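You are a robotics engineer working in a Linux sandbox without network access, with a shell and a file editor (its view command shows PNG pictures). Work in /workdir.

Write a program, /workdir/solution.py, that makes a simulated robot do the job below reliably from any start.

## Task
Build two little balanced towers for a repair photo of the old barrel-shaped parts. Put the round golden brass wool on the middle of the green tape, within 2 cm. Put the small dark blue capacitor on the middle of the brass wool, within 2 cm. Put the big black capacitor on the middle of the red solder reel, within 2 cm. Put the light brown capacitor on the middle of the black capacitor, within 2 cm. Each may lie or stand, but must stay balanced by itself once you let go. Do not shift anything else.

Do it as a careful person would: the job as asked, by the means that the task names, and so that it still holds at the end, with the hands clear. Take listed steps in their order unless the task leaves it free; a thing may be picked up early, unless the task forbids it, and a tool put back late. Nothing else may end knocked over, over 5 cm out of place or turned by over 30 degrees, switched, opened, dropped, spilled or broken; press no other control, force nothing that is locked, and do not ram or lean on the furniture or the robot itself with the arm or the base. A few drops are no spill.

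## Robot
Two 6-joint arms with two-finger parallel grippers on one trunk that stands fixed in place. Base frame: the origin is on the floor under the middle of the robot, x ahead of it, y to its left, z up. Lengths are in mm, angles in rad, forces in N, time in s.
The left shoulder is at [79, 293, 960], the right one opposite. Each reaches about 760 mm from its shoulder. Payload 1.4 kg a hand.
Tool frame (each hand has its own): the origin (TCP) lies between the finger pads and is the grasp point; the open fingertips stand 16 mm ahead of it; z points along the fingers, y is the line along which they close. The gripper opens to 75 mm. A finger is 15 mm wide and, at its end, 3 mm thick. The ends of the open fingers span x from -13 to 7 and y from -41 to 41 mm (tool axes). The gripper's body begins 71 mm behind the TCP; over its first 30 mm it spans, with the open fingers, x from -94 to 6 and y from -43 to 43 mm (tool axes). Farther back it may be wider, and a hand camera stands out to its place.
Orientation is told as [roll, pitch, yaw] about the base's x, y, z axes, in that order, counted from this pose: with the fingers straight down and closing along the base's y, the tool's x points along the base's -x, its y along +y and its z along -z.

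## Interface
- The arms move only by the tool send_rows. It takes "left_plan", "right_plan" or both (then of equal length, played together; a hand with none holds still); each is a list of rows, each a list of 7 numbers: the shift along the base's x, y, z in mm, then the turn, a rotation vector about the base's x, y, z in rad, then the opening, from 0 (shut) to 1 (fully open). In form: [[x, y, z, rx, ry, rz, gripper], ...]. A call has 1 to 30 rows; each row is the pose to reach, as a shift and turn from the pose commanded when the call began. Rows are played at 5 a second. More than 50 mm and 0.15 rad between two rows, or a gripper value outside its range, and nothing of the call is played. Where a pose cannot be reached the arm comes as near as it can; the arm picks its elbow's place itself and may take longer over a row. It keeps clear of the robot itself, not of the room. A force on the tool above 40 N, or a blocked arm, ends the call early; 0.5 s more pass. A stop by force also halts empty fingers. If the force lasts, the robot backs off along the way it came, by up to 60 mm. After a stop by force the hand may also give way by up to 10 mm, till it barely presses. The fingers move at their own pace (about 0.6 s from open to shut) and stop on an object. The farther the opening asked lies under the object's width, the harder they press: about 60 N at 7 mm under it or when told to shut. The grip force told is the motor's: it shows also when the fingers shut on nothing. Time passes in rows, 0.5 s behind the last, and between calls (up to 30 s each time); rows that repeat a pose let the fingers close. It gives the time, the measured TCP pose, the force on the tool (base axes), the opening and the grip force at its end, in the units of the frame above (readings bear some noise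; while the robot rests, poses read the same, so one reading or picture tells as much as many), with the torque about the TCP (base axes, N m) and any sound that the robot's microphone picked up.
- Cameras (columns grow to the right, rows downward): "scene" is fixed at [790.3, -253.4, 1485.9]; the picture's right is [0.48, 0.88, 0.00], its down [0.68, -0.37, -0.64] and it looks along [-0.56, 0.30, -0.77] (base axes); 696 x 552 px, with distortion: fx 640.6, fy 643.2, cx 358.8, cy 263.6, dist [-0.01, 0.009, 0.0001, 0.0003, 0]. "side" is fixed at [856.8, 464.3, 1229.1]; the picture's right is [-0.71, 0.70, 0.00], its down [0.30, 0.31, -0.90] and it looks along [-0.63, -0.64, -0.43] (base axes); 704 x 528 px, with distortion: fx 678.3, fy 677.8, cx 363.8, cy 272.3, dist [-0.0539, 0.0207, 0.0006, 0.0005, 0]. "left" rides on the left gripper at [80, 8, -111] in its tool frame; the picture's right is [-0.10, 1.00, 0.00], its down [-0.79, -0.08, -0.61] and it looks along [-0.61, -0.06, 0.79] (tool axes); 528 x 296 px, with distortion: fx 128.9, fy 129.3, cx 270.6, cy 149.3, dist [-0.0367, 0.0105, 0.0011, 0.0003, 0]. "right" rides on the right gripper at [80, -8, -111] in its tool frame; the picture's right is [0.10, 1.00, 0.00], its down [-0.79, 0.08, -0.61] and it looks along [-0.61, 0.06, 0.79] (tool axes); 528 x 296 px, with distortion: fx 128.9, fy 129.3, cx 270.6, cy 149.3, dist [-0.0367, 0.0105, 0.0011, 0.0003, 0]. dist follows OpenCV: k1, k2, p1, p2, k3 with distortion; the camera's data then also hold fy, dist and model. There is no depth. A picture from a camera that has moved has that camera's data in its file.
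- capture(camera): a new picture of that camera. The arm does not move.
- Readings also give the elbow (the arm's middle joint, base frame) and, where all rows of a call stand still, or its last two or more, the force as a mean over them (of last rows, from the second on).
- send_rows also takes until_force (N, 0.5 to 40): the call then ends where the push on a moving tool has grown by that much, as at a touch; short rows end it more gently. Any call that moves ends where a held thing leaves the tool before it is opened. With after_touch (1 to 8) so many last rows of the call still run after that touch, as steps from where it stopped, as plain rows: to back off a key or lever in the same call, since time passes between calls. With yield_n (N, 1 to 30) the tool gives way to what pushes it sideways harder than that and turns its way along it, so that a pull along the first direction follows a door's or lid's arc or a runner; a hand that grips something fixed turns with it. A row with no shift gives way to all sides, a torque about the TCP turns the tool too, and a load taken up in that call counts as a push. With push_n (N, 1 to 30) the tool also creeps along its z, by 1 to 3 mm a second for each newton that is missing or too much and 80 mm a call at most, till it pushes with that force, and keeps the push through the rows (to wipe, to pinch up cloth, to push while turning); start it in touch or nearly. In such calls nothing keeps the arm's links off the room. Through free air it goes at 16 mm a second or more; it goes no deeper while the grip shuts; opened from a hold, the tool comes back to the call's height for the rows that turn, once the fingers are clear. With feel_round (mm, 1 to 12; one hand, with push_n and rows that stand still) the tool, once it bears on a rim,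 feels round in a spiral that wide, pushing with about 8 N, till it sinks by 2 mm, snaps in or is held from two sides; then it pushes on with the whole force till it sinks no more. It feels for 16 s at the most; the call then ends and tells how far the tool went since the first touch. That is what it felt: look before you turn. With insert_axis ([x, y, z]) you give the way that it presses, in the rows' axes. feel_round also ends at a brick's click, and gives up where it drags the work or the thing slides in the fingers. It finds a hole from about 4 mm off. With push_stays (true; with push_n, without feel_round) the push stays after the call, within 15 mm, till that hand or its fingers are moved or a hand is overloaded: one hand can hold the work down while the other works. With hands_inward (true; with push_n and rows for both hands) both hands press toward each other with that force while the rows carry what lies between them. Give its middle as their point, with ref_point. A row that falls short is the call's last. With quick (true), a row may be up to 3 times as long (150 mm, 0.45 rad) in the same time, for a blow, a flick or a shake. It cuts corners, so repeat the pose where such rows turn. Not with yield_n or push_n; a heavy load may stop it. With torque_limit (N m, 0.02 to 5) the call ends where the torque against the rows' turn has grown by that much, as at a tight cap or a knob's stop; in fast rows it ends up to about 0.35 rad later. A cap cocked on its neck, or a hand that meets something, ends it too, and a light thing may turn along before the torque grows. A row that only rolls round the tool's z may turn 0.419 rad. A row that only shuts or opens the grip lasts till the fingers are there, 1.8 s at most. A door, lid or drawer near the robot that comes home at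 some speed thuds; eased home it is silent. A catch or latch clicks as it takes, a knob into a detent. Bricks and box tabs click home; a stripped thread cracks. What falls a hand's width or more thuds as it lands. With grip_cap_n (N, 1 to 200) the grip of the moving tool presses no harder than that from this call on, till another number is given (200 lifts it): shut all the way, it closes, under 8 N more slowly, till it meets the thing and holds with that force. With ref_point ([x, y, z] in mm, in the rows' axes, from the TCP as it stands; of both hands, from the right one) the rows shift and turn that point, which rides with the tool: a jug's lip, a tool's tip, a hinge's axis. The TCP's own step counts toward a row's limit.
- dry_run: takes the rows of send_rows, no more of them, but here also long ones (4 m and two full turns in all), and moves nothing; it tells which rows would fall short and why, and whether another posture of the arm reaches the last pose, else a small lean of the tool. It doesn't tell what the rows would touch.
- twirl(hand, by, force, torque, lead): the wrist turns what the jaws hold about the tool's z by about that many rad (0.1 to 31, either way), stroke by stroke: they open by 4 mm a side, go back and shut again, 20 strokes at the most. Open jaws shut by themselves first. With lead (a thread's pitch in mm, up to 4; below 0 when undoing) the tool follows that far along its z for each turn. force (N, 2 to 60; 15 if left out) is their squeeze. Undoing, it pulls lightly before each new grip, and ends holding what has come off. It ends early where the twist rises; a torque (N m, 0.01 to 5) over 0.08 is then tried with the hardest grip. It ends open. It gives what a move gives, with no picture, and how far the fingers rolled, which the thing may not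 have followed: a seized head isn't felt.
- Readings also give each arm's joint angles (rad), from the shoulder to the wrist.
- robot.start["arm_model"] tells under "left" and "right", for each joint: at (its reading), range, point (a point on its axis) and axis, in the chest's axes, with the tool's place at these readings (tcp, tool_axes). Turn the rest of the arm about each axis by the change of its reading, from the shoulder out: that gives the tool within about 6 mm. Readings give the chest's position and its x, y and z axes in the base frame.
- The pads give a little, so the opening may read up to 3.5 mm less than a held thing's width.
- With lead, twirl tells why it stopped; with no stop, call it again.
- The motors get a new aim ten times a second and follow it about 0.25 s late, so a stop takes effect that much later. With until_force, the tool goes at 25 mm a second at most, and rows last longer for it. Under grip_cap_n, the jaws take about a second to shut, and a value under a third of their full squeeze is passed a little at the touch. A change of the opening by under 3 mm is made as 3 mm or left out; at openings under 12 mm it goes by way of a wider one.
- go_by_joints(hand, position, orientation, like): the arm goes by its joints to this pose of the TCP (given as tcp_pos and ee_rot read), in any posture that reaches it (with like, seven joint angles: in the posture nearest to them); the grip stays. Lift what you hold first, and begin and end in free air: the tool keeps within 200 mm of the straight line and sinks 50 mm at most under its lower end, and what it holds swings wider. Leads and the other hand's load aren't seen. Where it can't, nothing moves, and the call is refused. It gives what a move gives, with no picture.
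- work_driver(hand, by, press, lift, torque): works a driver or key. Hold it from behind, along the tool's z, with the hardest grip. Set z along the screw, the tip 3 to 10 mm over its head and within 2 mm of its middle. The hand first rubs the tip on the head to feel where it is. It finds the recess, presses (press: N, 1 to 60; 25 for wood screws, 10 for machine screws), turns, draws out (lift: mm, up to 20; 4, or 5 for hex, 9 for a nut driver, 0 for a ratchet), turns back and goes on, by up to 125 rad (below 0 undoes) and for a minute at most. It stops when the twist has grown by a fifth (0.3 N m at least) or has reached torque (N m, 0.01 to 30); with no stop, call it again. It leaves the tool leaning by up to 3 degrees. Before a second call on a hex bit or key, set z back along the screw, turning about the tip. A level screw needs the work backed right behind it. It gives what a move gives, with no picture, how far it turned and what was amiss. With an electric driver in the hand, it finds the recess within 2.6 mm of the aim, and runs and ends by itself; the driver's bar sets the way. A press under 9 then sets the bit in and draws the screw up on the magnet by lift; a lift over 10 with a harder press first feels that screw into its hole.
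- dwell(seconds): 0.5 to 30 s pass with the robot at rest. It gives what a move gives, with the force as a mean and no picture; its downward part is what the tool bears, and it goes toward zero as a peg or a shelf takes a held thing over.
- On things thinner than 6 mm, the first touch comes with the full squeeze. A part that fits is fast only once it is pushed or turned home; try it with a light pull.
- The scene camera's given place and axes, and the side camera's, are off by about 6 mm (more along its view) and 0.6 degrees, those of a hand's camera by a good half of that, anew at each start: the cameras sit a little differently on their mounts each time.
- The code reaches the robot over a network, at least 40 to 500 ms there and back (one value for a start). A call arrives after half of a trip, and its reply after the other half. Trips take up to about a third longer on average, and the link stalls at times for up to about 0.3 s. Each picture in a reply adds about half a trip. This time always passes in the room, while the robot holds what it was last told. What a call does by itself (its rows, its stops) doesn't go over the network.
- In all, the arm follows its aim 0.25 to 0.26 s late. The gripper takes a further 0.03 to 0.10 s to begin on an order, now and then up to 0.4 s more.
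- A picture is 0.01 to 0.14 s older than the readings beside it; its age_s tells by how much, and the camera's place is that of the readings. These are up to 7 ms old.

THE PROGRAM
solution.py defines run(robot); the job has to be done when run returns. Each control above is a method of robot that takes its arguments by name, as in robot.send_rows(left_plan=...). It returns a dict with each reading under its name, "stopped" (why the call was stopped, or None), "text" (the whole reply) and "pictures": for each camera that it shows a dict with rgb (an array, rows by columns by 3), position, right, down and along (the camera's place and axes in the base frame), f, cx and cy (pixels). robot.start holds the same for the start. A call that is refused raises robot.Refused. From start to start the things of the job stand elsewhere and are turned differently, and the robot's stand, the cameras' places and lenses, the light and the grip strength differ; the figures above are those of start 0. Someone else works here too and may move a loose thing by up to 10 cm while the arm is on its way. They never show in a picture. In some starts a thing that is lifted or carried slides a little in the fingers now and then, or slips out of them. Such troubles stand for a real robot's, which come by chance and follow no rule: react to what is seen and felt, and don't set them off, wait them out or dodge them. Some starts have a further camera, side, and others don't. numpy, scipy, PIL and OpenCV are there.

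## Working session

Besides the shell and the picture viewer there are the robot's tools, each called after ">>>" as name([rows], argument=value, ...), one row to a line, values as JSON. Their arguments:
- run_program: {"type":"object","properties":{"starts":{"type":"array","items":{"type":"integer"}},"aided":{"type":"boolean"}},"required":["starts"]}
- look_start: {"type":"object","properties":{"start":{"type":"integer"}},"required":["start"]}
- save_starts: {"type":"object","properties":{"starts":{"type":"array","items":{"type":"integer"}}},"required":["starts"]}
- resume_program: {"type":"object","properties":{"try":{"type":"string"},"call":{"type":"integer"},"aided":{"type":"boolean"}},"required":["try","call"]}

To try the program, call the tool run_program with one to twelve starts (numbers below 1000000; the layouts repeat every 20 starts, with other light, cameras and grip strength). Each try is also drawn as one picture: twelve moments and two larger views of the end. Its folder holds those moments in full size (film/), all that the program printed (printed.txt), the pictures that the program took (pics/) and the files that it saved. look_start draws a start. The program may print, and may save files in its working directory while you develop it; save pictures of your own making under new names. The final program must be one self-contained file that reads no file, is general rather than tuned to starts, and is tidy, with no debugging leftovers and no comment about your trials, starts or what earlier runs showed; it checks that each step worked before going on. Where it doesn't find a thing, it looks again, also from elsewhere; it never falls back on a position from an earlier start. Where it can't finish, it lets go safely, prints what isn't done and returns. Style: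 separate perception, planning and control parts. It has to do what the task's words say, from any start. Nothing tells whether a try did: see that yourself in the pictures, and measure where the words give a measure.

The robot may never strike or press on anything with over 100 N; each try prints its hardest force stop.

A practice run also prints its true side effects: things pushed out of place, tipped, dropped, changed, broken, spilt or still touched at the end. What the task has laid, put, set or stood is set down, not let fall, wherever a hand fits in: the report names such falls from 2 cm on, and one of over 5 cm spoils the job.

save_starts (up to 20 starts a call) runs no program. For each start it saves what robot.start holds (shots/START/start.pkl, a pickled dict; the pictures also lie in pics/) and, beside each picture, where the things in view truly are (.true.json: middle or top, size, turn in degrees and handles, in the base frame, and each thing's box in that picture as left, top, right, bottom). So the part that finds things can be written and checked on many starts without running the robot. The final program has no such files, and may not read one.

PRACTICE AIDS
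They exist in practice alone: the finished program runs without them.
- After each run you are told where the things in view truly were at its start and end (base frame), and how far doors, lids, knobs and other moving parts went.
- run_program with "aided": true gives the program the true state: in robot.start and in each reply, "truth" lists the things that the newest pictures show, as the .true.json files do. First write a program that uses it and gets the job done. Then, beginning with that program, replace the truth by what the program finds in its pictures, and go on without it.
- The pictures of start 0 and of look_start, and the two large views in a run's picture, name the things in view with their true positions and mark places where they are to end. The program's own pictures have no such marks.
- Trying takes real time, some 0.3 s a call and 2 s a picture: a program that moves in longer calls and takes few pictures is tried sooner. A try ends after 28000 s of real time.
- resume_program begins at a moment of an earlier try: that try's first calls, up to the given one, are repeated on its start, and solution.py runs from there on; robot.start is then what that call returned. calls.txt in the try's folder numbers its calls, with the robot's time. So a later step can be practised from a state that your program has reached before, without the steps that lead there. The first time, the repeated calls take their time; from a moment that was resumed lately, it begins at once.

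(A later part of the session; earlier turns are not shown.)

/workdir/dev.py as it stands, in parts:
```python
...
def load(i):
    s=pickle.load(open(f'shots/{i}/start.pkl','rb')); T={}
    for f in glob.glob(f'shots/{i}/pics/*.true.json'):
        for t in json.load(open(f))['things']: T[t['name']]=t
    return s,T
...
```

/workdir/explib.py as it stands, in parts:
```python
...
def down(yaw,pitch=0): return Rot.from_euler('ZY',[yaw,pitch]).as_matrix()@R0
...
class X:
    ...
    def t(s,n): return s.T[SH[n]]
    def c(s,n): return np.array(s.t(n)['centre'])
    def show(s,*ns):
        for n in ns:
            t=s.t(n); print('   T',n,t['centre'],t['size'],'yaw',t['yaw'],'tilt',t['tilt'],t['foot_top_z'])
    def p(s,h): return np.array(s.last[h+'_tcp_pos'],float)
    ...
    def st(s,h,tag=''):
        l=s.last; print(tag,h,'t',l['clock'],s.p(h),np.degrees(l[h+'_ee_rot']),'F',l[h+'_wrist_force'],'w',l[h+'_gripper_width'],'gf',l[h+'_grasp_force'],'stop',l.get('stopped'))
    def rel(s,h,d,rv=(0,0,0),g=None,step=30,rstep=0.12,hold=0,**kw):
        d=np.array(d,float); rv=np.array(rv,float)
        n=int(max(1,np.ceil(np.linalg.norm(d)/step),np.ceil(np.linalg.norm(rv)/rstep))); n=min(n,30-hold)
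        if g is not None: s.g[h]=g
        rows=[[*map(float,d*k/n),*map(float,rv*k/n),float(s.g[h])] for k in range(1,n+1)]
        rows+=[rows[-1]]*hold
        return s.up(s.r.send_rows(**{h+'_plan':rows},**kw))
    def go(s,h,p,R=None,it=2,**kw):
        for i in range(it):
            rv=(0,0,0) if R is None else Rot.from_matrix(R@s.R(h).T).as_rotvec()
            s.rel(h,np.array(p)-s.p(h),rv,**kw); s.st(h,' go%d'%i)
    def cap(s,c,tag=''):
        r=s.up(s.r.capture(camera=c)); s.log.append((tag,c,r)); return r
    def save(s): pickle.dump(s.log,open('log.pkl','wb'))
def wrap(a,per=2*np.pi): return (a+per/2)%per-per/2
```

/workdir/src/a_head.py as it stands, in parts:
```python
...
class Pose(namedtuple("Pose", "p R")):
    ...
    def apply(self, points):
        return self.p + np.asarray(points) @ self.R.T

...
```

View /workdir/start0/pics/000_scene.png

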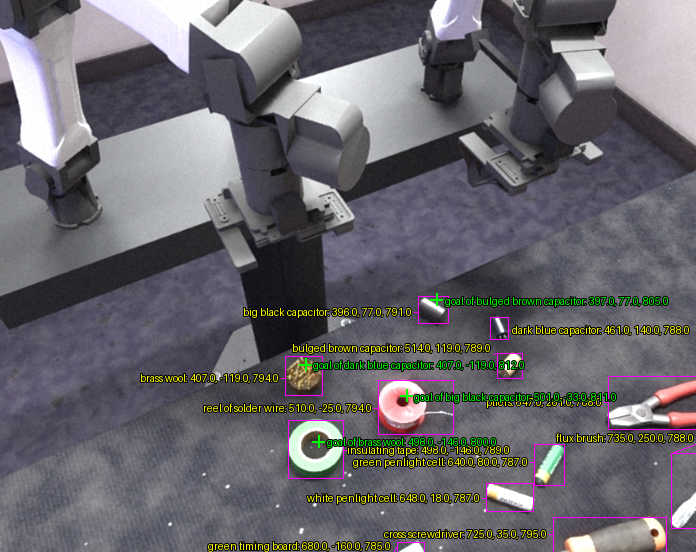

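```bash
cd /workdir; head -c 3500 starts.txt; echo; cat solution.py | tail -60; ls runs; cat shots/0/pics/*scene*.true.json | head -c 2500
```

```text
== 0 ['scene', 'right', 'left', 'side'] [349.5, 185.2, 965.3] [316.1, -108.2, 965.5] [0.1, -0.2, 959.9] [0.005, -0.003, 0.0] [-0.005, -0.005, 0.005]
    scene [ 790.3 -253.4 1485.9] [-0.56  0.3  -0.77] 640.6 (552, 696, 3)
    side [ 856.8  464.3 1229.1] [-0.63 -0.64 -0.43] 678.3 (528, 704, 3)
    left 128.9 (296, 528, 3) [-0.04  0.01  0.    0.    0.  ]
       brass wool [407.0, -119.0, 794.0] [48.0, 46.0, 29.0] -109.0 0 [780.0, 809.0]
       insulating tape [498.0, -146.0, 789.0] [62.0, 62.0, 19.0] 173.0 0 [780.0, 799.0]
       dark blue capacitor [461.0, 140.0, 788.0] [28.0, 16.0, 16.0] 165.0 0 [780.0, 796.0]
       big black capacitor [396.0, 77.0, 791.0] [37.0, 22.0, 22.0] 25.0 0 [780.0, 802.0]
       reel of solder wire [510.0, -25.0, 794.0] [76.0, 70.0, 28.0] 8.0 0 [780.0, 808.0]
       bulged brown capacitor [514.0, 119.0, 789.0] [34.0, 18.0, 18.0] 108.0 0 [780.0, 798.0]
      others [('pliers', [647.0, 261.0]), ('green penlight cell', [640.0, 80.0]), ('white penlight cell', [648.0, 18.0]), ('green timing board', [680.0, -160.0]), ('cement resistor', [650.0, -270.0]), ('flux brush', [735.0, 250.0]), ('cross screwdriver', [725.0, 35.0])]
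== 1 ['scene', 'right', 'left', 'side'] [303.1, 137.3, 1014.0] [261.9, -463.8, 963.1] [0.1, -0.0, 959.9] [-0.009, 0.0, -0.002] [-0.01, 0.003, -0.002]
    scene [ 484.2 -634.9 1541.9] [-0.18  0.69 -0.7 ] 749.1 (552, 696, 3)
    side [ 796.4  445.4 1160.4] [-0.65 -0.67 -0.35] 678.3 (528, 704, 3)
    left 128.9 (296, 528, 3) [-0.04  0.01  0.    0.    0.  ]
       brass wool [512.0, -114.0, 794.0] [48.0, 46.0, 29.0] -55.0 0 [780.0, 809.0]
       insulating tape [478.0, 3.0, 789.0] [62.0, 62.0, 19.0] 26.0 0 [780.0, 799.0]
       dark blue capacitor [315.0, -26.0, 788.0] [28.0, 16.0, 16.0] -61.0 0 [780.0, 796.0]
       big black capacitor [326.0, 73.0, 791.0] [37.0, 22.0, 22.0] 178.0 0 [780.0, 802.0]
       reel of solder wire [418.0, 121.0, 794.0] [76.0, 70.0, 28.0] 56.0 0 [780.0, 808.0]
       bulged brown capacitor [334.0, -127.0, 789.0] [34.0, 18.0, 18.0] 95.0 0 [780.0, 798.0]
      others [('pliers', [597.0, 211.0]), ('green penlight cell', [590.0, 30.0]), ('cement resistor', [600.0, -320.0]), ('white penlight cell', [598.0, -32.0]), ('soldering iron cord', [663.0, -471.0]), ('test socket switch', [320.0, -800.0]), ('flux brush', [685.0, 200.0]), ('spare cord plug', [475.0, -804.0])]
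== 2 ['scene', 'right', 'left', 'side'] [304.3, 133.8, 1005.5] [276.8, -444.8, 963.3] [0.1, 0.1, 960.1] [-0.009, 0.0, -0.003] [-0.007, 0.005, -0.002]
    scene [ 822.8 -356.7 1616.5] [-0.44  0.37 -0.82] 708.0 (552, 696, 3)
    side [ 734.7  590.6 1217.3] [-0.41 -0.8  -0.43] 617.6 (528, 704, 3)
    left 128.9 (296, 528, 3) [-0.04  0.01  0.    0.    0.  ]
       brass wool [446.0, -199.0, 794.0] [48.0, 46.0, 29.0] -176.0 0 [780.0, 809.0]
       insulating tape [560.0, -183.0, 789.0] [62.0, 62.0, 19.0] -94.0 0 [780.0, 799.0]
       dark blue capacitor [540.0, 80.0, 788.0] [28.0, 16.0, 16.0] 51.0 0 [780.0, 796.0]
       big black capacitor [512.0, 147.0, 791.0] [37.0, 22.0, 22.0] 12.0 0 [780.0, 802.0]
       reel of solder wire [590.0, 166.0, 794.0] [76.0, 70.0, 28.0] 173.0 0 [780.0, 808.0]
       bulged brown capacitor [417.0, 167.0, 789.0] [34.0, 18.0, 18.0] 169.0 0 [780.0, 798.0]
      others [('test socket switch', [420.0, -750.0]), ('green penlight cell', [690.0, 80.0])]
== 3 ['scene', 'right', 'left', 'side'] [300.3, 143.4, 999.5] [276.2, -440.7, 962.5] [-0.0, -0.0, 959.9] [-0.009, 0.002, -0.004] [-0.01, 0.002, -0.002
        s.r=robot; s.last=robot.start; s.T={}; s.up(robot.start); s.g={h:robot.start[h+'_gripper_width']/75 for h in('left','right')}; s.log=[]
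    def up(s,r):
        s.last={**s.last,**r}
        for t in r.get('truth') or []: s.T[t['name']]=t
        return r
    def t(s,n): return s.T[SH[n]]
    def c(s,n): return np.array(s.t(n)['centre'])
    def show(s,*ns):
        for n in ns:
            t=s.t(n); print('   T',n,t['centre'],t['size'],'yaw',t['yaw'],'tilt',t['tilt'],t['foot_top_z'])
    def p(s,h): return np.array(s.last[h+'_tcp_pos'],float)
    def R(s,h): return rpy2R(s.last[h+'_ee_rot'])
    def st(s,h,tag=''):
        l=s.last; print(tag,h,'t',l['clock'],s.p(h),np.degrees(l[h+'_ee_rot']),'F',l[h+'_wrist_force'],'w',l[h+'_gripper_width'],'gf',l[h+'_grasp_force'],'stop',l.get('stopped'))
    def rel(s,h,d,rv=(0,0,0),g=None,step=30,rstep=0.12,hold=0,**kw):
        d=np.array(d,float); rv=np.array(rv,float)
        n=int(max(1,np.ceil(np.linalg.norm(d)/step),np.ceil(np.linalg.norm(rv)/rstep))); n=min(n,30-hold)
        if g is not None: s.g[h]=g
        rows=[[*map(float,d*k/n),*map(float,rv*k/n),float(s.g[h])] for k in range(1,n+1)]
        rows+=[rows[-1]]*hold
        return s.up(s.r.send_rows(**{h+'_plan':rows},**kw))
    def go(s,h,p,R=None,it=2,**kw):
        for i in range(it):
            rv=(0,0,0) if R is None else Rot.from_matrix(R@s.R(h).T).as_rotvec()
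            s.rel(h,np.array(p)-s.p(h),rv,**kw); s.st(h,' go%d'%i)
    def cap(s,c,tag=''):
        r=s.up(s.r.capture(camera=c)); s.log.append((tag,c,r)); return r
    def save(s): pickle.dump(s.log,open('log.pkl','wb'))
def wrap(a,per=2*np.pi): return (a+per/2)%per-per/2
def run(robot):
    x=X(robot); h='left'
    x.st=lambda *a:None
    D=[]
    cp=x.p(h); cR=x.R(h)
    def mv(d,rv=(0,0,0),tag='',**kw):
        nonlocal cp,cR
        r=x.rel(h,d,rv,**kw); cp=cp+d; cR=Rot.from_rotvec(rv).as_matrix()@cR
        D.append((tag,cp.copy(),cR.copy(),{k:v for k,v in r.items() if k not in('truth','text','pictures')}))
    x.rel('right',np.array([270,-450,1000])-x.p('right'))
    mv(np.zeros(3),tag='zero')
    Rt=down(np.radians(-30),np.radians(-30))
    mv(np.array([500,40,870])-cp,Rot.from_matrix(Rt@cR.T).as_rotvec(),tag='go')
    for i in range(4): mv(np.zeros(3),tag='stay')
    for ax in range(3):
        for s in [1]*7+[-1]*7:
            d=np.zeros(3); d[ax]=s; mv(d,tag='step%d'%ax)
    rng=np.random.default_rng(0)
    for i in range(20):
        mv(rng.uniform(-15,15,3)-(cp-[500,40,870])*0.5,tag='rand',step=10,hold=int(i>=10)*3)
        if i%3==0: mv(np.zeros(3),tag='stay')
    pickle.dump(D,open('D.pkl','wb'))
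    # camera views for calibration
    for p,yaw,pit in [([400,100,900],0,0),([420,60,880],-45,-20),([500,40,900],-30,-30),([520,60,880],10,-40),([400,120,880],60,-10),([420,80,880],-90,-25)]:
        x.go(h,p,down(np.radians(yaw),np.radians(pit))); x.log.append(('st',h,dict(x.last,pictures=None))); x.cap(h,'cal')
    x.go(h,[270,450,1000],down(0),it=1); x.cap('scene','clear'); x.cap('side','clear')
    h='right'
    x.go(h,[380,-200,950],down(0),it=1)
    for p,yaw,pit in [([400,-100,900],0,0),([420,-60,880],45,-20),([500,-40,900],30,-30),([520,-60,880],-10,-40),([400,-120,880],-60,-10),([420,-80,880],90,-25)]:
        x.go(h,p,down(np.radians(yaw),np.radians(pit))); x.log.append(('st',h,dict(x.last,pictures=None))); x.cap(h,'cal')
    x.save()
002_start0
003_start0
004_start13
004_start6
{"time_s": 0.0, "things": [{"name": "brass wool", "centre": [407.0, -119.0, 794.0], "size": [48.0, 46.0, 29.0], "yaw": -109.0, "tilt": 0, "foot_top_z": [780.0, 809.0], "box": [285, 356, 322, 395]}, {"name": "insulating tape", "centre": [498.0, -146.0, 789.0], "size": [62.0, 62.0, 19.0], "yaw": 173.0, "tilt": 0, "foot_top_z": [780.0, 799.0], "box": [288, 420, 343, 478]}, {"name": "dark blue capacitor", "centre": [461.0, 140.0, 788.0], "size": [28.0, 16.0, 16.0], "yaw": 165.0, "tilt": 0, "foot_top_z": [780.0, 796.0], "box": [490, 317, 508, 339]}, {"name": "big black capacitor", "centre": [396.0, 77.0, 791.0], "size": [37.0, 22.0, 22.0], "yaw": 25.0, "tilt": 0, "foot_top_z": [780.0, 802.0], "box": [418, 296, 448, 323]}, {"name": "reel of solder wire", "centre": [510.0, -25.0, 794.0], "size": [76.0, 70.0, 28.0], "yaw": 8.0, "tilt": 0, "foot_top_z": [780.0, 808.0], "box": [378, 380, 453, 434]}, {"name": "bulged brown capacitor", "centre": [514.0, 119.0, 789.0], "size": [34.0, 18.0, 18.0], "yaw":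 108.0, "tilt": 0, "foot_top_z": [780.0, 798.0], "box": [497, 353, 522, 378]}, {"name": "pliers", "centre": [647.0, 261.0, 788.0], "size": [173.0, 40.0, 16.0], "yaw": -106.0, "tilt": 1, "foot_top_z": [778.0, 797.0], "handles": [[666.0, 298.0, 787.0]], "box": [608, 376, 724, 429]}, {"name": "green penlight cell", "centre": [640.0, 80.0, 787.0], "size": [50.0, 14.0, 14.0], "yaw": -66.0, "tilt": 0, "foot_top_z": [780.0, 794.0], "box": [534, 444, 564, 485]}, {"name": "white penlight cell", "centre": [648.0, 18.0, 787.0], "size": [50.0, 14.0, 14.0], "yaw": -138.0, "tilt": 0, "foot_top_z": [780.0, 794.0], "box": [486, 483, 533, 511]}, {"name": "green timing board", "centre": [680.0, -160.0, 785.0], "size": [130.0, 80.0, 10.0], "yaw": -90.0, "tilt": 0, "foot_top_z": [780.0, 790.0], "box": [397, 542, 424, 553]}, {"name": "cement resistor", "centre": [650.0, -270.0, 784.0], "size": [60.0, 10.0, 9.0], "yaw": -20.0, "tilt": 0, "foot_top_z": [780.0, 789.0]}, {"name": "flux brush", "centre": [735.0, 250.0, 788.0], "size": [190.0, 15.0, 17.0], "yaw": -77.0, "tilt": 0, "foot_top_z": [780.0, 797.0], "handles": [[726.0, 287.0, 784.0]], "box": [671, 453, 724, 528]}, {"name": "cross screwdriver", "centre": [725.0, 35.0, 795.0], "size": [204.0, 34.0, 31.0], "yaw": -107.0, "tilt": 0, "foot_top_z": [780.0, 811.0], "handles": [[741.0, 89.0, 795.0]], "box": [553, 517, 666, 553]}]}
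```

```bash
cd /workdir; cat > exp5.py <<'EOF'
def run(robot):
    x=X(robot); h='right'; st=x.st; x.st=lambda *a:None
    def ax(hd,ln): return down(np.radians(hd),-np.radians(ln))
    def look(*ns):
        x.cap('scene'); x.cap(h); x.show(*ns)
    x.rel('left',np.array([270,450,1000])-x.p('left'))
    w=x.c('wool'); t=x.c('tape')
    R=ax(25,15)
    x.go(h,[400,-200,930],R,it=1); x.go(h,w+[0,0,10]-60*R[:,2],R); look('wool')
    x.go(h,w+[0,0,8],R,it=3); st(h,'at wool'); look('wool')
    x.rel(h,[0,0,0],g=0,hold=6,grip_cap_n=5); st(h,'cap5'); look('wool')
    x.rel(h,[0,0,0],g=0,hold=6,grip_cap_n=15); st(h,'cap15'); look('wool')
    x.rel(h,[0,0,50]); st(h,'lift'); look('wool')
    for i in range(3):
        d=t+[0,0,10+14+15]-x.c('wool'); x.rel(h,d); look('wool')
    for i in range(8):
        x.rel(h,[0,0,-3]); st(h,'down'); x.cap(h); x.show('wool')
        if x.t('wool')['foot_top_z'][0]<=799: break
    x.rel(h,[0,0,0],g=1,hold=3); look('wool','tape')
    x.rel(h,-60*R[:,2]); look('wool','tape')
    b=x.c('blue'); yaw=x.t('blue')['yaw']; hd=np.degrees(wrap(np.radians(yaw-47),np.pi))+47
    R=ax(hd,15)
    x.go(h,b+[0,0,100],R,it=2); x.go(h,b+[0,0,30],R,it=2,g=0.6); look('blue')
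    x.rel(h,[0,0,-40],step=3,until_force=5); st(h,'touch'); look('blue')
    x.rel(h,[0,0,5]); st(h,'up')
    x.rel(h,[0,0,0],g=0,hold=6,grip_cap_n=15); st(h,'cap15'); look('blue')
    x.rel(h,[0,0,70]); look('blue')
    R=ax(36,15); w=x.c('wool')
    x.go(h,w+[0,0,70],R,it=1); look('blue','wool')
    for i in range(3):
        d=w+[0,0,14+8+10]-x.c('blue'); x.rel(h,d); x.cap(h); x.show('blue')
    for i in range(9):
        x.rel(h,[0,0,-3]); st(h,'down'); x.cap(h); x.show('blue','wool')
        if x.last[h+'_wrist_force'][2]>9: break
    x.rel(h,[0,0,0],g=0.55,hold=3); look('blue','wool')
    x.rel(h,-60*R[:,2]); look('blue','wool')
    x.rel(h,[0,0,0],hold=10); look('blue','wool')
    x.save()
EOF
cat explib.py exp5.py > solution.py
```

```text
(no output)
```

>>> run_program(starts=[1], aided=true)

```text
start 1: the program crashed; ended at 0 s after 1 calls; force stops 0; side effects: none; picture: runs/007_start1/film.png
truly, at the start (base frame, mm): brass wool middle [512.0, -114.0, 794.0], turned -55.0 degrees; insulating tape middle [478.0, 3.0, 789.0], turned 26.0 degrees; dark blue capacitor middle [315.0, -26.0, 788.0], turned -61.0 degrees; big black capacitor middle [326.0, 73.0, 791.0], turned 178.0 degrees; reel of solder wire middle [418.0, 121.0, 794.0], turned 56.0 degrees; bulged brown capacitor middle [334.0, -127.0, 789.0], turned 95.0 degrees; pliers middle [597.0, 211.0, 788.0], turned -106.0 degrees; green penlight cell middle [590.0, 30.0, 787.0], turned -66.0 degrees; cement resistor middle [600.0, -320.0, 784.0], turned -20.0 degrees; white penlight cell middle [598.0, -32.0, 787.0], turned -138.0 degrees; soldering iron cord middle [663.0, -471.0, 786.0]; test socket switch middle [320.0, -800.0, 690.0], turned to 12.0 degrees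 (shut -12.0, open 12.0); flux brush middle [685.0, 200.0, 788.0], turned -77.0 degrees; spare cord plug middle [475.0, -804.0, 787.0], turned -90.0 degrees
truly, at the end (base frame, mm): brass wool middle [512.0, -114.0, 794.0], turned -55.0 degrees; insulating tape middle [478.0, 3.0, 789.0], turned 26.0 degrees; dark blue capacitor middle [315.0, -26.0, 788.0], turned -61.0 degrees; big black capacitor middle [326.0, 73.0, 791.0], turned 178.0 degrees; reel of solder wire middle [418.0, 121.0, 794.0], turned 56.0 degrees; bulged brown capacitor middle [334.0, -127.0, 789.0], turned 95.0 degrees; pliers middle [597.0, 211.0, 788.0], turned -106.0 degrees; green penlight cell middle [590.0, 30.0, 787.0], turned -66.0 degrees; cement resistor middle [600.0, -320.0, 784.0], turned -20.0 degrees; white penlight cell middle [598.0, -32.0, 787.0], turned -138.0 degrees; soldering iron cord middle [663.0, -471.0, 786.0]; test socket switch middle [320.0, -800.0, 690.0], turned to 12.0 degrees (shut -12.0, open 12.0); flux brush middle [685.0, 200.0, 788.0], turned -77.0 degrees; spare cord plug middle [475.0, -804.0, 787.0], turned -90.0 degrees
truly, parts that move: test socket switch turns from -12 (shut) to 12 (open) degrees: 12 at the start, 12 to 12 on the way, 12 at the end
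Traceback (most recent call last):
  File "solution.py", line 44, in run
    x.rel('left',np.array([270,450,1000])-x.p('left'))
    ~~~~~^^^^^^^^^^^^^^^^^^^^^^^^^^^^^^^^^^^^^^^^^^^^^
  File "solution.py", line 30, in rel
    return s.up(s.r.send_rows(**{h+'_plan':rows},**kw))
                ~~~~~~~~~~~~~^^^^^^^^^^^^^^^^^^^^^^^^^
Refused: 1.0013333333333332 is not a number from 0 to 1
```

```bash
cd /workdir; sed -i "s|s.g={h:robot.start\[h+'_gripper_width'\]/75|s.g={h:min(1,robot.start[h+'_gripper_width']/75)|" explib.py; cat explib.py exp5.py > solution.py; grep -n "s.g={" solution.py | cut -c1-200
```

```text
10:        s.r=robot; s.last=robot.start; s.T={}; s.up(robot.start); s.g={h:min(1,robot.start[h+'_gripper_width']/75) for h in('left','right')}; s.log=[]
```

>>> run_program(starts=[1], aided=true)

```text
start 1: the program ran to its end; ended at 77 s after 89 calls; force stops 0; side effects: none; picture: runs/008_start1/film.png
truly, at the start (base frame, mm): brass wool middle [512.0, -114.0, 794.0], turned -55.0 degrees; insulating tape middle [478.0, 3.0, 789.0], turned 26.0 degrees; dark blue capacitor middle [315.0, -26.0, 788.0], turned -61.0 degrees; big black capacitor middle [326.0, 73.0, 791.0], turned 178.0 degrees; reel of solder wire middle [418.0, 121.0, 794.0], turned 56.0 degrees; bulged brown capacitor middle [334.0, -127.0, 789.0], turned 95.0 degrees; pliers middle [597.0, 211.0, 788.0], turned -106.0 degrees; green penlight cell middle [590.0, 30.0, 787.0], turned -66.0 degrees; cement resistor middle [600.0, -320.0, 784.0], turned -20.0 degrees; white penlight cell middle [598.0, -32.0, 787.0], turned -138.0 degrees; soldering iron cord middle [663.0, -471.0, 786.0]; test socket switch middle [320.0, -800.0, 690.0], turned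 to 12.0 degrees (shut -12.0, open 12.0); flux brush middle [685.0, 200.0, 788.0], turned -77.0 degrees; spare cord plug middle [475.0, -804.0, 787.0], turned -90.0 degrees
truly, at the end (base frame, mm): brass wool middle [517.0, -193.0, 794.0], turned -64.0 degrees; insulating tape middle [478.0, 3.0, 789.0], turned 26.0 degrees; dark blue capacitor middle [519.0, -194.0, 817.0], turned -143.0 degrees; big black capacitor middle [326.0, 73.0, 791.0], turned 178.0 degrees; reel of solder wire middle [418.0, 121.0, 794.0], turned 56.0 degrees; bulged brown capacitor middle [334.0, -127.0, 789.0], turned 95.0 degrees; green timing board middle [630.0, -210.0, 785.0], turned -90.0 degrees; cement resistor middle [600.0, -320.0, 784.0], turned -20.0 degrees; white penlight cell middle [598.0, -32.0, 787.0], turned -138.0 degrees; green penlight cell middle [590.0, 30.0, 787.0], turned -66.0 degrees; cross screwdriver middle [675.0, -15.0, 795.0], turned -107.0 degrees; soldering iron cord middle [663.0, -471.0, 786.0]; soldering station switch middle [812.0, -394.0, 811.0], turned to -12.0 degrees (shut -12.0, open 12.0); dusting brush middle [587.0, 440.0, 788.0], turned -89.0 degrees; flux remover spray middle [880.0, -210.0, 892.0], turned -90.0 degrees; flux remover spray trigger middle [880.0, -180.0, 960.0], turned to -0.0 degrees (shut 0.0, open 20.0)
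truly, parts that move: test socket switch turns from -12 (shut) to 12 (open) degrees: 12 at the start, 12 to 12 on the way, 12 at the end; flux remover spray trigger turns from 0 (shut) to 20 (open) degrees: -0 at the start, -0 to -0 on the way, -0 at the end; soldering station switch turns from -12 (shut) to 12 (open) degrees: -12 at the start, -12 to -12 on the way, -12 at the end
 wool [516.0, -193.0, 794.0] [48.0, 46.0, 29.0] yaw -64.0 tilt 0 [780.0, 809.0]
down right t 62.6 [ 508.  -198.2  833.6] [ -0.9 -15.2  36.3] F [-0.2, -0.3, 0.7] w 15.5 gf 16.3 stop None
   T blue [516.0, -195.0, 819.0] [28.0, 16.0, 16.0] yaw -143.0 tilt 4 [810.0, 828.0]
   T wool [516.0, -193.0, 794.0] [48.0, 46.0, 29.0] yaw -64.0 tilt 0 [780.0, 809.0]
down right t 63.7 [ 509.5 -196.7  832.6] [ -1.1 -15.6  36.4] F [7.1, 0.5, 0.8] w 15.5 gf 15.8 stop None
   T blue [517.0, -194.0, 817.0] [28.0, 16.0, 16.0] yaw -143.0 tilt 4 [808.0, 826.0]
   T wool [516.0, -193.0, 794.0] [48.0, 46.0, 29.0] yaw -64.0 tilt 0 [780.0, 809.0]
down right t 64.9 [ 509.2 -197.7  831.7] [ -1.1 -15.6  36.3] F [3.5, 0.2, 2.1] w 15.5 gf 15.8 stop None
   T blue [517.0, -194.0, 817.0] [28.0, 16.0, 16.0] yaw -143.0 tilt 4 [808.0, 826.0]
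   T wool [516.0, -193.0, 794.0] [48.0, 46.0, 29.0] yaw -64.0 tilt 0 [780.0, 809.0]
down right t 66.0 [ 509.6 -197.5  831.4] [ -1.2 -15.7  36.4] F [5.0, 1.6, 4.3] w 15.5 gf 16.5 stop None
   T blue [518.0, -194.0, 817.0] [28.0, 16.0, 16.0] yaw -143.0 tilt 3 [808.0, 826.0]
   T wool [516.0, -193.0, 794.0] [48.0, 46.0, 29.0] yaw -64.0 tilt 0 [780.0, 809.0]
down right t 67.2 [ 510.1 -197.8  831. ] [ -1.2 -15.8  36.3] F [3.4, 1.2, 5.5] w 15.5 gf 16.2 stop None
   T blue [518.0, -194.0, 817.0] [28.0, 16.0, 16.0] yaw -143.0 tilt 3 [808.0, 826.0]
   T wool [517.0, -193.0, 794.0] [48.0, 46.0, 29.0] yaw -64.0 tilt 1 [780.0, 809.0]
down right t 68.3 [ 510.6 -197.5  830.6] [ -1.3 -16.1  36.3] F [1.8, 0.1, 6.0] w 15.5 gf 16.6 stop None
   T blue [519.0, -194.0, 817.0] [28.0, 16.0, 16.0] yaw -143.0 tilt 3 [808.0, 826.0]
   T wool [517.0, -193.0, 794.0] [48.0, 46.0, 29.0] yaw -64.0 tilt 1 [780.0, 809.0]
down right t 69.5 [ 511.3 -197.3  830. ] [ -1.4 -16.4  36.4] F [1.7, 0.6, 6.3] w 15.5 gf 16.0 stop None
   T blue [519.0, -194.0, 817.0] [28.0, 16.0, 16.0] yaw -143.0 tilt 2 [808.0, 826.0]
   T wool [517.0, -193.0, 794.0] [48.0, 46.0, 29.0] yaw -64.0 tilt 1 [780.0, 809.0]
   T blue [519.0, -194.0, 817.0] [28.0, 16.0, 16.0] yaw -143.0 tilt 0 [809.0, 825.0]
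   T wool [517.0, -193.0, 794.0] [48.0, 46.0, 29.0] yaw -64.0 tilt 0 [780.0, 809.0]
   T blue [519.0, -194.0, 817.0] [28.0, 16.0, 16.0] yaw -143.0 tilt 0 [809.0, 825.0]
   T wool [517.0, -193.0, 794.0] [48.0, 46.0, 29.0] yaw -64.0 tilt 0 [780.0, 809.0]
   T blue [519.0, -194.0, 817.0] [28.0, 16.0, 16.0] yaw -143.0 tilt 0 [809.0, 825.0]
   T wool [517.0, -193.0, 794.0] [48.0, 46.0, 29.0] yaw -64.0 tilt 0 [780.0, 809.0]
```

```bash
cd /workdir; head -50 runs/008_start1/printed.txt | cut -c1-150
```

```text
   T wool [516.0, -193.0, 794.0] [48.0, 46.0, 29.0] yaw -64.0 tilt 0 [780.0, 809.0]
at wool right t 11.7 [ 511.2 -114.   801.1] [  0.  -14.7  25. ] F [-6.2, -2.4, 0.3] w 75.1 gf 0.1 stop None
   T wool [516.0, -193.0, 794.0] [48.0, 46.0, 29.0] yaw -64.0 tilt 0 [780.0, 809.0]
cap5 right t 18.9 [ 514.4 -112.6  800.9] [ -0.2 -15.5  25. ] F [-0.4, -0.6, 0.6] w 0.0 gf 11.4 stop None
   T wool [516.0, -193.0, 794.0] [48.0, 46.0, 29.0] yaw -64.0 tilt 0 [780.0, 809.0]
cap15 right t 21.5 [ 514.3 -112.5  800.8] [ -0.2 -15.5  25. ] F [-0.2, -0.5, 0.5] w 0.0 gf 11.2 stop None
   T wool [516.0, -193.0, 794.0] [48.0, 46.0, 29.0] yaw -64.0 tilt 0 [780.0, 809.0]
lift right t 23.2 [ 509.2 -115.8  838.8] [ -0.1 -14.   25. ] F [-0.5, -1.3, -2.1] w 0.0 gf 11.2 stop None
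   T wool [516.0, -193.0, 794.0] [48.0, 46.0, 29.0] yaw -64.0 tilt 0 [780.0, 809.0]
   T wool [516.0, -193.0, 794.0] [48.0, 46.0, 29.0] yaw -64.0 tilt 0 [780.0, 809.0]
   T wool [516.0, -193.0, 794.0] [48.0, 46.0, 29.0] yaw -64.0 tilt 0 [780.0, 809.0]
   T wool [516.0, -193.0, 794.0] [48.0, 46.0, 29.0] yaw -64.0 tilt 0 [780.0, 809.0]
down right t 29.7 [481.4  20.6 853.3] [ -0.3 -13.3  25.3] F [1.2, 0.3, -2.2] w 0.0 gf 11.2 stop None
   T wool [516.0, -193.0, 794.0] [48.0, 46.0, 29.0] yaw -64.0 tilt 0 [780.0, 809.0]
   T wool [516.0, -193.0, 794.0] [48.0, 46.0, 29.0] yaw -64.0 tilt 0 [780.0, 809.0]
   T tape [478.0, 3.0, 789.0] [62.0, 62.0, 19.0] yaw 26.0 tilt 0 [780.0, 799.0]
   T wool [516.0, -193.0, 794.0] [48.0, 46.0, 29.0] yaw -64.0 tilt 0 [780.0, 809.0]
   T tape [478.0, 3.0, 789.0] [62.0, 62.0, 19.0] yaw 26.0 tilt 0 [780.0, 799.0]
   T blue [315.0, -26.0, 788.0] [28.0, 16.0, 16.0] yaw -61.0 tilt 0 [780.0, 796.0]
touch right t 43.9 [316.  -25.8 801.9] [ -0.4 -15.  118.9] F [-0.6, -0.3, -0.3] w 44.6 gf 0.2 stop stopped in row 9 (right hand): the force on the too
   T blue [315.0, -26.0, 788.0] [28.0, 16.0, 16.0] yaw -61.0 tilt 0 [780.0, 796.0]
up right t 45.3 [315.3 -26.1 802.5] [ -0.2 -14.9 118.9] F [0.0, -0.4, -2.3] w 44.6 gf 0.1 stop None
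cap15 right t 49.6 [315.1 -26.7 803.5] [  0.  -14.8 118.8] F [2.3, 2.4, -0.6] w 15.5 gf 16.2 stop None
   T blue [312.0, -27.0, 788.0] [28.0, 16.0, 16.0] yaw -61.0 tilt 2 [780.0, 797.0]
   T blue [311.0, -28.0, 854.0] [28.0, 16.0, 16.0] yaw -61.0 tilt 2 [845.0, 862.0]
   T blue [525.0, -183.0, 860.0] [28.0, 16.0, 16.0] yaw -143.0 tilt 3 [851.0, 869.0]
   T wool [516.0, -193.0, 794.0] [48.0, 46.0, 29.0] yaw -64.0 tilt 0 [780.0, 809.0]
   T blue [517.0, -194.0, 824.0] [28.0, 16.0, 16.0] yaw -143.0 tilt 4 [815.0, 833.0]
   T blue [516.0, -194.0, 824.0] [28.0, 16.0, 16.0] yaw -143.0 tilt 4 [814.0, 833.0]
   T blue [516.0, -195.0, 823.0] [28.0, 16.0, 16.0] yaw -143.0 tilt 4 [814.0, 832.0]
down right t 60.2 [ 508.1 -198.1  837.3] [ -0.8 -15.   36.2] F [3.8, 1.5, 0.8] w 15.5 gf 16.0 stop None
   T blue [516.0, -195.0, 823.0] [28.0, 16.0, 16.0] yaw -143.0 tilt 4 [813.0, 832.0]
   T wool [516.0, -193.0, 794.0] [48.0, 46.0, 29.0] yaw -64.0 tilt 0 [780.0, 809.0]
down right t 61.4 [ 507.7 -198.3  835.6] [ -0.8 -15.   36.3] F [3.1, 0.8, -0.4] w 15.5 gf 15.7 stop None
   T blue [515.0, -195.0, 821.0] [28.0, 16.0, 16.0] yaw -143.0 tilt 4 [812.0, 830.0]
   T wool [516.0, -193.0, 794.0] [48.0, 46.0, 29.0] yaw -64.0 tilt 0 [780.0, 809.0]
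down right t 62.6 [ 508.  -198.2  833.6] [ -0.9 -15.2  36.3] F [-0.2, -0.3, 0.7] w 15.5 gf 16.3 stop None
   T blue [516.0, -195.0, 819.0] [28.0, 16.0, 16.0] yaw -143.0 tilt 4 [810.0, 828.0]
   T wool [516.0, -193.0, 794.0] [48.0, 46.0, 29.0] yaw -64.0 tilt 0 [780.0, 809.0]
down right t 63.7 [ 509.5 -196.7  832.6] [ -1.1 -15.6  36.4] F [7.1, 0.5, 0.8] w 15.5 gf 15.8 stop None
   T blue [517.0, -194.0, 817.0] [28.0, 16.0, 16.0] yaw -143.0 tilt 4 [808.0, 826.0]
   T wool [516.0, -193.0, 794.0] [48.0, 46.0, 29.0] yaw -64.0 tilt 0 [780.0, 809.0]
down right t 64.9 [ 509.2 -197.7  831.7] [ -1.1 -15.6  36.3] F [3.5, 0.2, 2.1] w 15.5 gf 15.8 stop None
   T blue [517.0, -194.0, 817.0] [28.0, 16.0, 16.0] yaw -143.0 tilt 4 [808.0, 826.0]
   T wool [516.0, -193.0, 794.0] [48.0, 46.0, 29.0] yaw -64.0 tilt 0 [780.0, 809.0]
down right t 66.0 [ 509.6 -197.5  831.4] [ -1.2 -15.7  36.4] F [5.0, 1.6, 4.3] w 15.5 gf 16.5 stop None
   T blue [518.0, -194.0, 817.0] [28.0, 16.0, 16.0] yaw -143.0 tilt 3 [808.0, 826.0]
   T wool [516.0, -193.0, 794.0] [48.0, 46.0, 29.0] yaw -64.0 tilt 0 [780.0, 809.0]
down right t 67.2 [ 510.1 -197.8  831. ] [ -1.2 -15.8  36.3] F [3.4, 1.2, 5.5] w 15.5 gf 16.2 stop None
   T blue [518.0, -194.0, 817.0] [28.0, 16.0, 16.0] yaw -143.0 tilt 3 [808.0, 826.0]
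```

View /workdir/runs/008_start1/film.png

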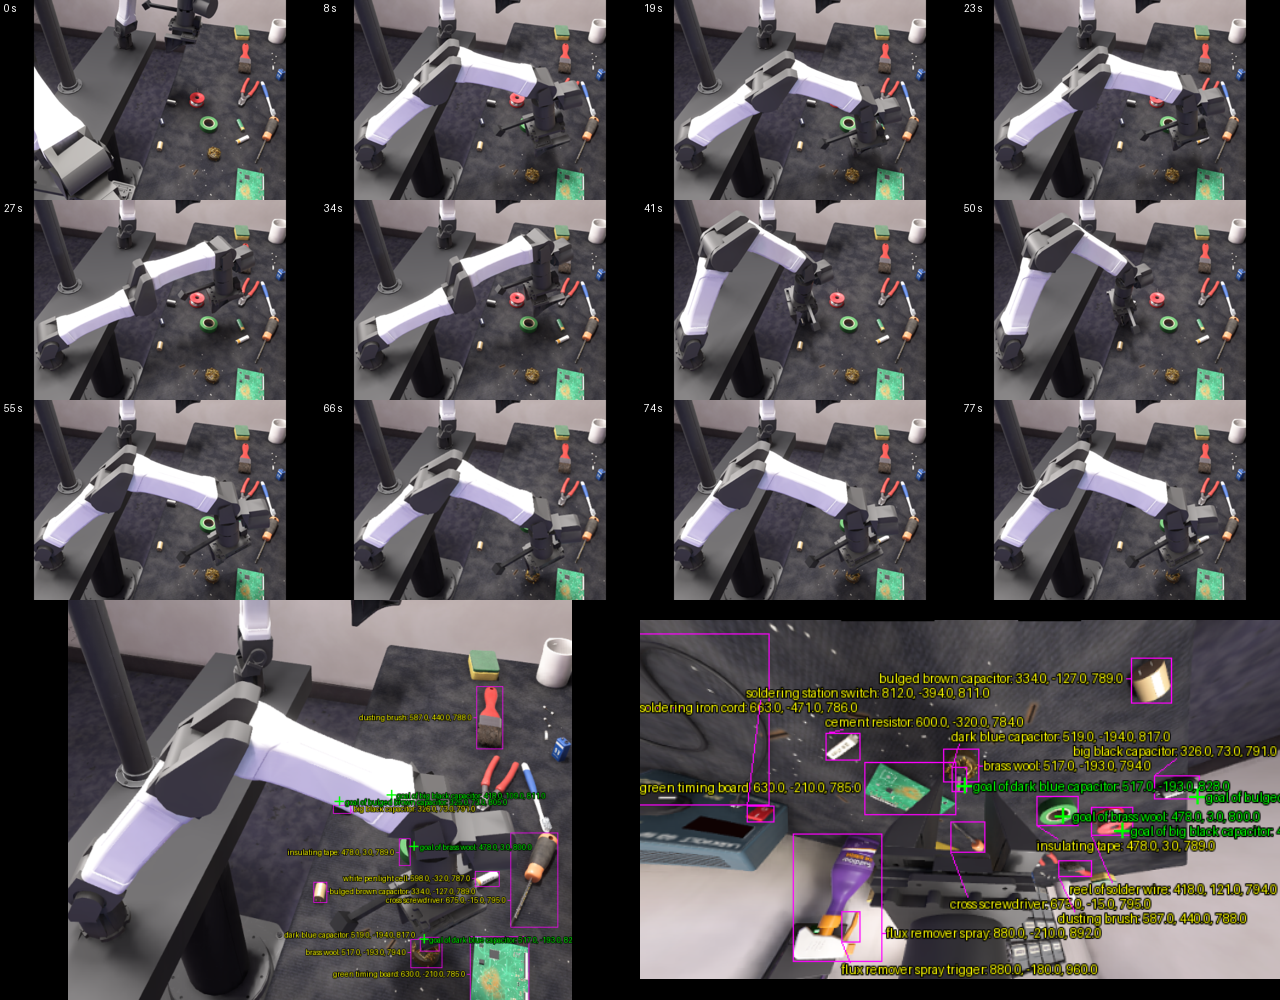

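```bash
cd /workdir; cat > exp5.py <<'EOF'
def run(robot):
    x=X(robot); h='right'; st=x.st; x.st=lambda *a:None
    def ax(hd,ln): return down(np.radians(hd),-np.radians(ln))
    def look(*ns):
        x.cap(h); x.show(*ns)
    def note(tag): x.log.append(('st',h,dict(x.last,pictures=None,tag=tag)))
    x.rel('left',np.array([270,450,1000])-x.p('left'))
    R=ax(25,15)
    x.go(h,[400,-200,930],R,it=1); x.cap('scene'); w=x.c('wool'); x.go(h,w+[0,0,10]-60*R[:,2],R); note('hover'); look('wool'); w=x.c('wool'); t=x.c('tape')
    x.go(h,w+[0,0,8],R,it=3); st(h,'at wool'); note('at'); look('wool')
    x.rel(h,[0,0,0],g=0,hold=6,grip_cap_n=5); st(h,'cap5'); look('wool')
    x.rel(h,[0,0,0],g=0,hold=6,grip_cap_n=15); st(h,'cap15'); note('held'); look('wool')
    x.rel(h,[0,0,50]); st(h,'lift'); note('lift'); look('wool')
    for i in range(3):
        d=t+[0,0,10+14+10]-x.c('wool'); x.rel(h,d); note('over'); look('wool')
    for i in range(8):
        x.rel(h,[0,0,-3]); x.cap(h)
        if x.t('wool')['foot_top_z'][0]<=799: break
    st(h,'down'); note('down'); look('wool')
    x.rel(h,[0,0,0],g=1,hold=3); note('open'); look('wool','tape')
    x.rel(h,-60*R[:,2]); note('back'); look('wool','tape')
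    x.go(h,[270,-450,1000],ax(0,0),it=1); x.cap('scene')
    h='left'
    b=x.c('black'); yaw=x.t('black')['yaw']; hd=np.degrees(wrap(np.radians(yaw+40),np.pi))-40
    R=ax(hd,15)
    x.go(h,b+[0,0,100],R,it=2); note('hover'); look('black'); x.go(h,b+[0,0,30],R,it=2,g=0.6); note('hover'); look('black')
    x.rel(h,[0,0,-40],step=3,until_force=5); st(h,'touch'); note('touch'); look('black')
    x.rel(h,[0,0,5]); st(h,'up')
    x.rel(h,[0,0,0],g=0,hold=6,grip_cap_n=15); st(h,'cap15'); note('held'); look('black')
    x.rel(h,[0,0,70]); note('lift'); look('black')
    R=ax(-27,15); w=x.c('reel'); y=np.radians(x.t('reel')['yaw']); w[:2]+=Rot.from_euler('z',y).apply([-10.5,-7.5,0])[:2]
    x.go(h,w+[0,0,70],R,it=1); note('over'); look('black','reel')
    for i in range(3):
        d=w+[0,0,14+11+8]-x.c('black'); x.rel(h,d); note('over'); x.cap(h); x.show('black')
    for i in range(9):
        x.rel(h,[0,0,-3]); st(h,'down'); note('down'); x.cap(h); x.show('black')
        if x.last[h+'_wrist_force'][2]>3: break
    x.rel(h,[0,0,0],g=0.6,hold=3); note('open'); look('black','reel')
    x.rel(h,-60*R[:,2]); note('back'); look('black','reel')
    x.go(h,[270,450,1000],ax(0,0),it=1); x.cap('scene'); x.cap('side'); x.show('black','reel','wool')
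    x.save()
EOF
cat explib.py exp5.py > solution.py
```

```text
(no output)
```

>>> run_program(starts=[1], aided=true)

```text
start 1: the program ran to its end; ended at 74 s after 79 calls; force stops 0; side effects: none; picture: runs/009_start1/film.png
truly, at the start (base frame, mm): brass wool middle [512.0, -114.0, 794.0], turned -55.0 degrees; insulating tape middle [478.0, 3.0, 789.0], turned 26.0 degrees; dark blue capacitor middle [315.0, -26.0, 788.0], turned -61.0 degrees; big black capacitor middle [326.0, 73.0, 791.0], turned 178.0 degrees; reel of solder wire middle [418.0, 121.0, 794.0], turned 56.0 degrees; bulged brown capacitor middle [334.0, -127.0, 789.0], turned 95.0 degrees; pliers middle [597.0, 211.0, 788.0], turned -106.0 degrees; green penlight cell middle [590.0, 30.0, 787.0], turned -66.0 degrees; cement resistor middle [600.0, -320.0, 784.0], turned -20.0 degrees; white penlight cell middle [598.0, -32.0, 787.0], turned -138.0 degrees; soldering iron cord middle [663.0, -471.0, 786.0]; test socket switch middle [320.0, -800.0, 690.0], turned to 12.0 degrees (shut -12.0, open 12.0); flux brush middle [685.0, 200.0, 788.0], turned -77.0 degrees; spare cord plug middle [475.0, -804.0, 787.0], turned -90.0 degrees
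truly, at the end (base frame, mm): brass wool middle [481.0, 4.0, 813.0], turned -50.0 degrees; insulating tape middle [478.0, 3.0, 789.0], turned 26.0 degrees; dark blue capacitor middle [315.0, -26.0, 788.0], turned -61.0 degrees; big black capacitor middle [418.0, 106.0, 819.0], turned 151.0 degrees; reel of solder wire middle [418.0, 121.0, 794.0], turned 56.0 degrees; bulged brown capacitor middle [334.0, -127.0, 789.0], turned 95.0 degrees; dusting brush middle [587.0, 440.0, 788.0], turned -89.0 degrees; sponge middle [560.0, 640.0, 796.0]; cement resistor middle [600.0, -320.0, 784.0], turned -20.0 degrees; pliers middle [597.0, 211.0, 788.0], turned -106.0 degrees
truly, parts that move: test socket switch turns from -12 (shut) to 12 (open) degrees: 12 at the start, 12 to 12 on the way, 12 at the end; desk fan speed dial turns from 0 (shut) to 120 (open) degrees: 0 at the start, 0 to 0 on the way, 0 at the end
791.0] [37.0, 22.0, 22.0] yaw 178.0 tilt 0 [780.0, 802.0]
touch left t 50.5 [324.3  73.7 799.5] [  0.6 -14.5  -2.2] F [-0.6, 0.0, 0.7] w 45.0 gf 0.2 stop stopped in row 10 (left hand): the force on the tool changed by as much as was asked; the commanded pose now lies on the row's line, as far along as the tool got
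   T black [326.0, 73.0, 791.0] [37.0, 22.0, 22.0] yaw 178.0 tilt 0 [780.0, 802.0]
up left t 51.6 [322.5  75.  800. ] [  0.8 -14.2  -2.4] F [0.5, 0.1, -1.5] w 45.0 gf 0.0 stop None
cap15 left t 55.4 [321.9  75.  800. ] [  0.9 -14.1  -2.4] F [1.1, -0.5, 0.0] w 21.4 gf 15.2 stop None
   T black [327.0, 81.0, 791.0] [37.0, 22.0, 22.0] yaw 176.0 tilt 0 [780.0, 802.0]
   T black [326.0, 81.0, 857.0] [37.0, 22.0, 22.0] yaw 176.0 tilt 1 [846.0, 868.0]
   T black [424.0, 109.0, 862.0] [37.0, 22.0, 22.0] yaw 151.0 tilt 3 [851.0, 874.0]
   T reel [418.0, 121.0, 794.0] [76.0, 70.0, 28.0] yaw 56.0 tilt 0 [780.0, 808.0]
   T black [422.0, 110.0, 831.0] [37.0, 22.0, 22.0] yaw 151.0 tilt 3 [819.0, 843.0]
   T black [419.0, 110.0, 826.0] [37.0, 22.0, 22.0] yaw 151.0 tilt 3 [815.0, 838.0]
   T black [418.0, 108.0, 826.0] [37.0, 22.0, 22.0] yaw 151.0 tilt 3 [814.0, 838.0]
down left t 63.5 [413.2 102.5 834.5] [ -0.5 -15.9 -27. ] F [0.9, 1.5, 1.3] w 21.4 gf 14.8 stop None
   T black [418.0, 106.0, 826.0] [37.0, 22.0, 22.0] yaw 151.0 tilt 3 [814.0, 838.0]
down left t 64.6 [413.2 102.5 831.9] [ -0.5 -16.1 -27. ] F [0.4, 0.6, 2.3] w 21.4 gf 14.5 stop None
   T black [418.0, 106.0, 824.0] [37.0, 22.0, 22.0] yaw 151.0 tilt 3 [812.0, 836.0]
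down left t 65.8 [412.9 102.9 828.9] [ -0.5 -15.9 -27. ] F [-2.6, 1.6, 1.9] w 21.4 gf 14.7 stop None
   T black [418.0, 106.0, 820.0] [37.0, 22.0, 22.0] yaw 151.0 tilt 3 [808.0, 832.0]
down left t 66.9 [413.  102.4 827.9] [ -0.5 -16.  -27. ] F [2.8, -0.5, 4.1] w 21.4 gf 15.0 stop None
   T black [418.0, 106.0, 820.0] [37.0, 22.0, 22.0] yaw 151.0 tilt 3 [808.0, 832.0]
   T black [418.0, 106.0, 819.0] [37.0, 22.0, 22.0] yaw 151.0 tilt 0 [808.0, 830.0]
   T reel [418.0, 121.0, 794.0] [76.0, 70.0, 28.0] yaw 56.0 tilt 0 [780.0, 808.0]
   T black [418.0, 106.0, 819.0] [37.0, 22.0, 22.0] yaw 151.0 tilt 0 [808.0, 830.0]
   T reel [418.0, 121.0, 794.0] [76.0, 70.0, 28.0] yaw 56.0 tilt 0 [780.0, 808.0]
   T black [418.0, 106.0, 819.0] [37.0, 22.0, 22.0] yaw 151.0 tilt 0 [808.0, 830.0]
   T reel [418.0, 121.0, 794.0] [76.0, 70.0, 28.0] yaw 56.0 tilt 0 [780.0, 808.0]
   T wool [481.0, 4.0, 813.0] [48.0, 46.0, 29.0] yaw -50.0 tilt 0 [799.0, 828.0]
```

```bash
cd /workdir; head -24 $(ls -d runs/*start1 | tail -1)/printed.txt | cut -c1-150
```

```text
   T wool [512.0, -114.0, 794.0] [48.0, 46.0, 29.0] yaw -55.0 tilt 0 [780.0, 809.0]
at wool right t 12.1 [ 510.5 -114.6  801.3] [ -0.1 -14.7  24.9] F [-7.8, -3.6, 0.8] w 75.1 gf 0.1 stop None
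   T wool [512.0, -114.0, 794.0] [48.0, 46.0, 29.0] yaw -55.0 tilt 0 [780.0, 809.0]
cap5 right t 16.2 [ 510.  -115.5  800.2] [ -0.2 -14.4  24.9] F [-4.8, -2.3, -0.2] w 46.1 gf 5.8 stop None
   T wool [514.0, -120.0, 796.0] [48.0, 46.0, 29.0] yaw -51.0 tilt 2 [780.0, 811.0]
cap15 right t 18.5 [ 510.  -115.1  800.3] [  0.  -14.5  24.9] F [0.3, -0.2, 0.2] w 45.7 gf 15.3 stop None
   T wool [514.0, -120.0, 796.0] [48.0, 46.0, 29.0] yaw -51.0 tilt 2 [780.0, 811.0]
lift right t 19.9 [ 507.6 -116.6  840.1] [  0.  -13.4  24.9] F [-1.7, -1.7, -3.5] w 45.7 gf 15.3 stop None
   T wool [512.0, -121.0, 834.0] [48.0, 46.0, 29.0] yaw -51.0 tilt 2 [819.0, 850.0]
   T wool [482.0, 5.0, 837.0] [48.0, 46.0, 29.0] yaw -51.0 tilt 2 [821.0, 852.0]
   T wool [477.0, 1.0, 814.0] [48.0, 46.0, 29.0] yaw -51.0 tilt 1 [799.0, 829.0]
   T wool [478.0, 2.0, 824.0] [48.0, 46.0, 29.0] yaw -51.0 tilt 1 [809.0, 839.0]
down right t 32.1 [474.8  11.4 820.5] [  0.6 -15.   25. ] F [3.5, 1.8, 3.2] w 45.5 gf 15.3 stop None
   T wool [481.0, 4.0, 814.0] [48.0, 46.0, 29.0] yaw -51.0 tilt 2 [799.0, 830.0]
   T wool [481.0, 4.0, 813.0] [48.0, 46.0, 29.0] yaw -50.0 tilt 0 [799.0, 828.0]
   T tape [478.0, 3.0, 789.0] [62.0, 62.0, 19.0] yaw 26.0 tilt 0 [780.0, 799.0]
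   T wool [481.0, 4.0, 813.0] [48.0, 46.0, 29.0] yaw -50.0 tilt 0 [799.0, 828.0]
   T tape [478.0, 3.0, 789.0] [62.0, 62.0, 19.0] yaw 26.0 tilt 0 [780.0, 799.0]
   T black [326.0, 73.0, 791.0] [37.0, 22.0, 22.0] yaw 178.0 tilt 0 [780.0, 802.0]
   T black [326.0, 73.0, 791.0] [37.0, 22.0, 22.0] yaw 178.0 tilt 0 [780.0, 802.0]
touch left t 50.5 [324.3  73.7 799.5] [  0.6 -14.5  -2.2] F [-0.6, 0.0, 0.7] w 45.0 gf 0.2 stop stopped in row 10 (left hand): the force on the tool c
   T black [326.0, 73.0, 791.0] [37.0, 22.0, 22.0] yaw 178.0 tilt 0 [780.0, 802.0]
up left t 51.6 [322.5  75.  800. ] [  0.8 -14.2  -2.4] F [0.5, 0.1, -1.5] w 45.0 gf 0.0 stop None
cap15 left t 55.4 [321.9  75.  800. ] [  0.9 -14.1  -2.4] F [1.1, -0.5, 0.0] w 21.4 gf 15.2 stop None
```

```bash
cd /workdir
cat > m1.py <<'EOF'
from dev import *
L=pickle.load(open('runs/009_start1/log.pkl','rb'))
ims=[];tag=''
for i,(t,c,r) in enumerate(L):
    if t=='st': tag=r['tag']; continue
    if c in('left','right') and tag:
        im=np.array(r['pictures'][c]['rgb'])[40:260,130:410].copy(); im=cv2.resize(im,None,fx=1.4,fy=1.4,interpolation=cv2.INTER_CUBIC)
        cv2.putText(im,f'{i} {tag}',(5,20),0,.6,(255,255,0),2); ims.append(im); tag=''
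print(len(ims))
ims=[ims[i] for i in (0,1,2,4,7,9,10,11,13,15,18,len(ims)-1)]
cv2.imwrite('v/m.png',np.vstack([np.hstack(ims[i:i+4]) for i in range(0,12,4)])[...,::-1])
EOF
python3 m1.py
```

```text
25
```

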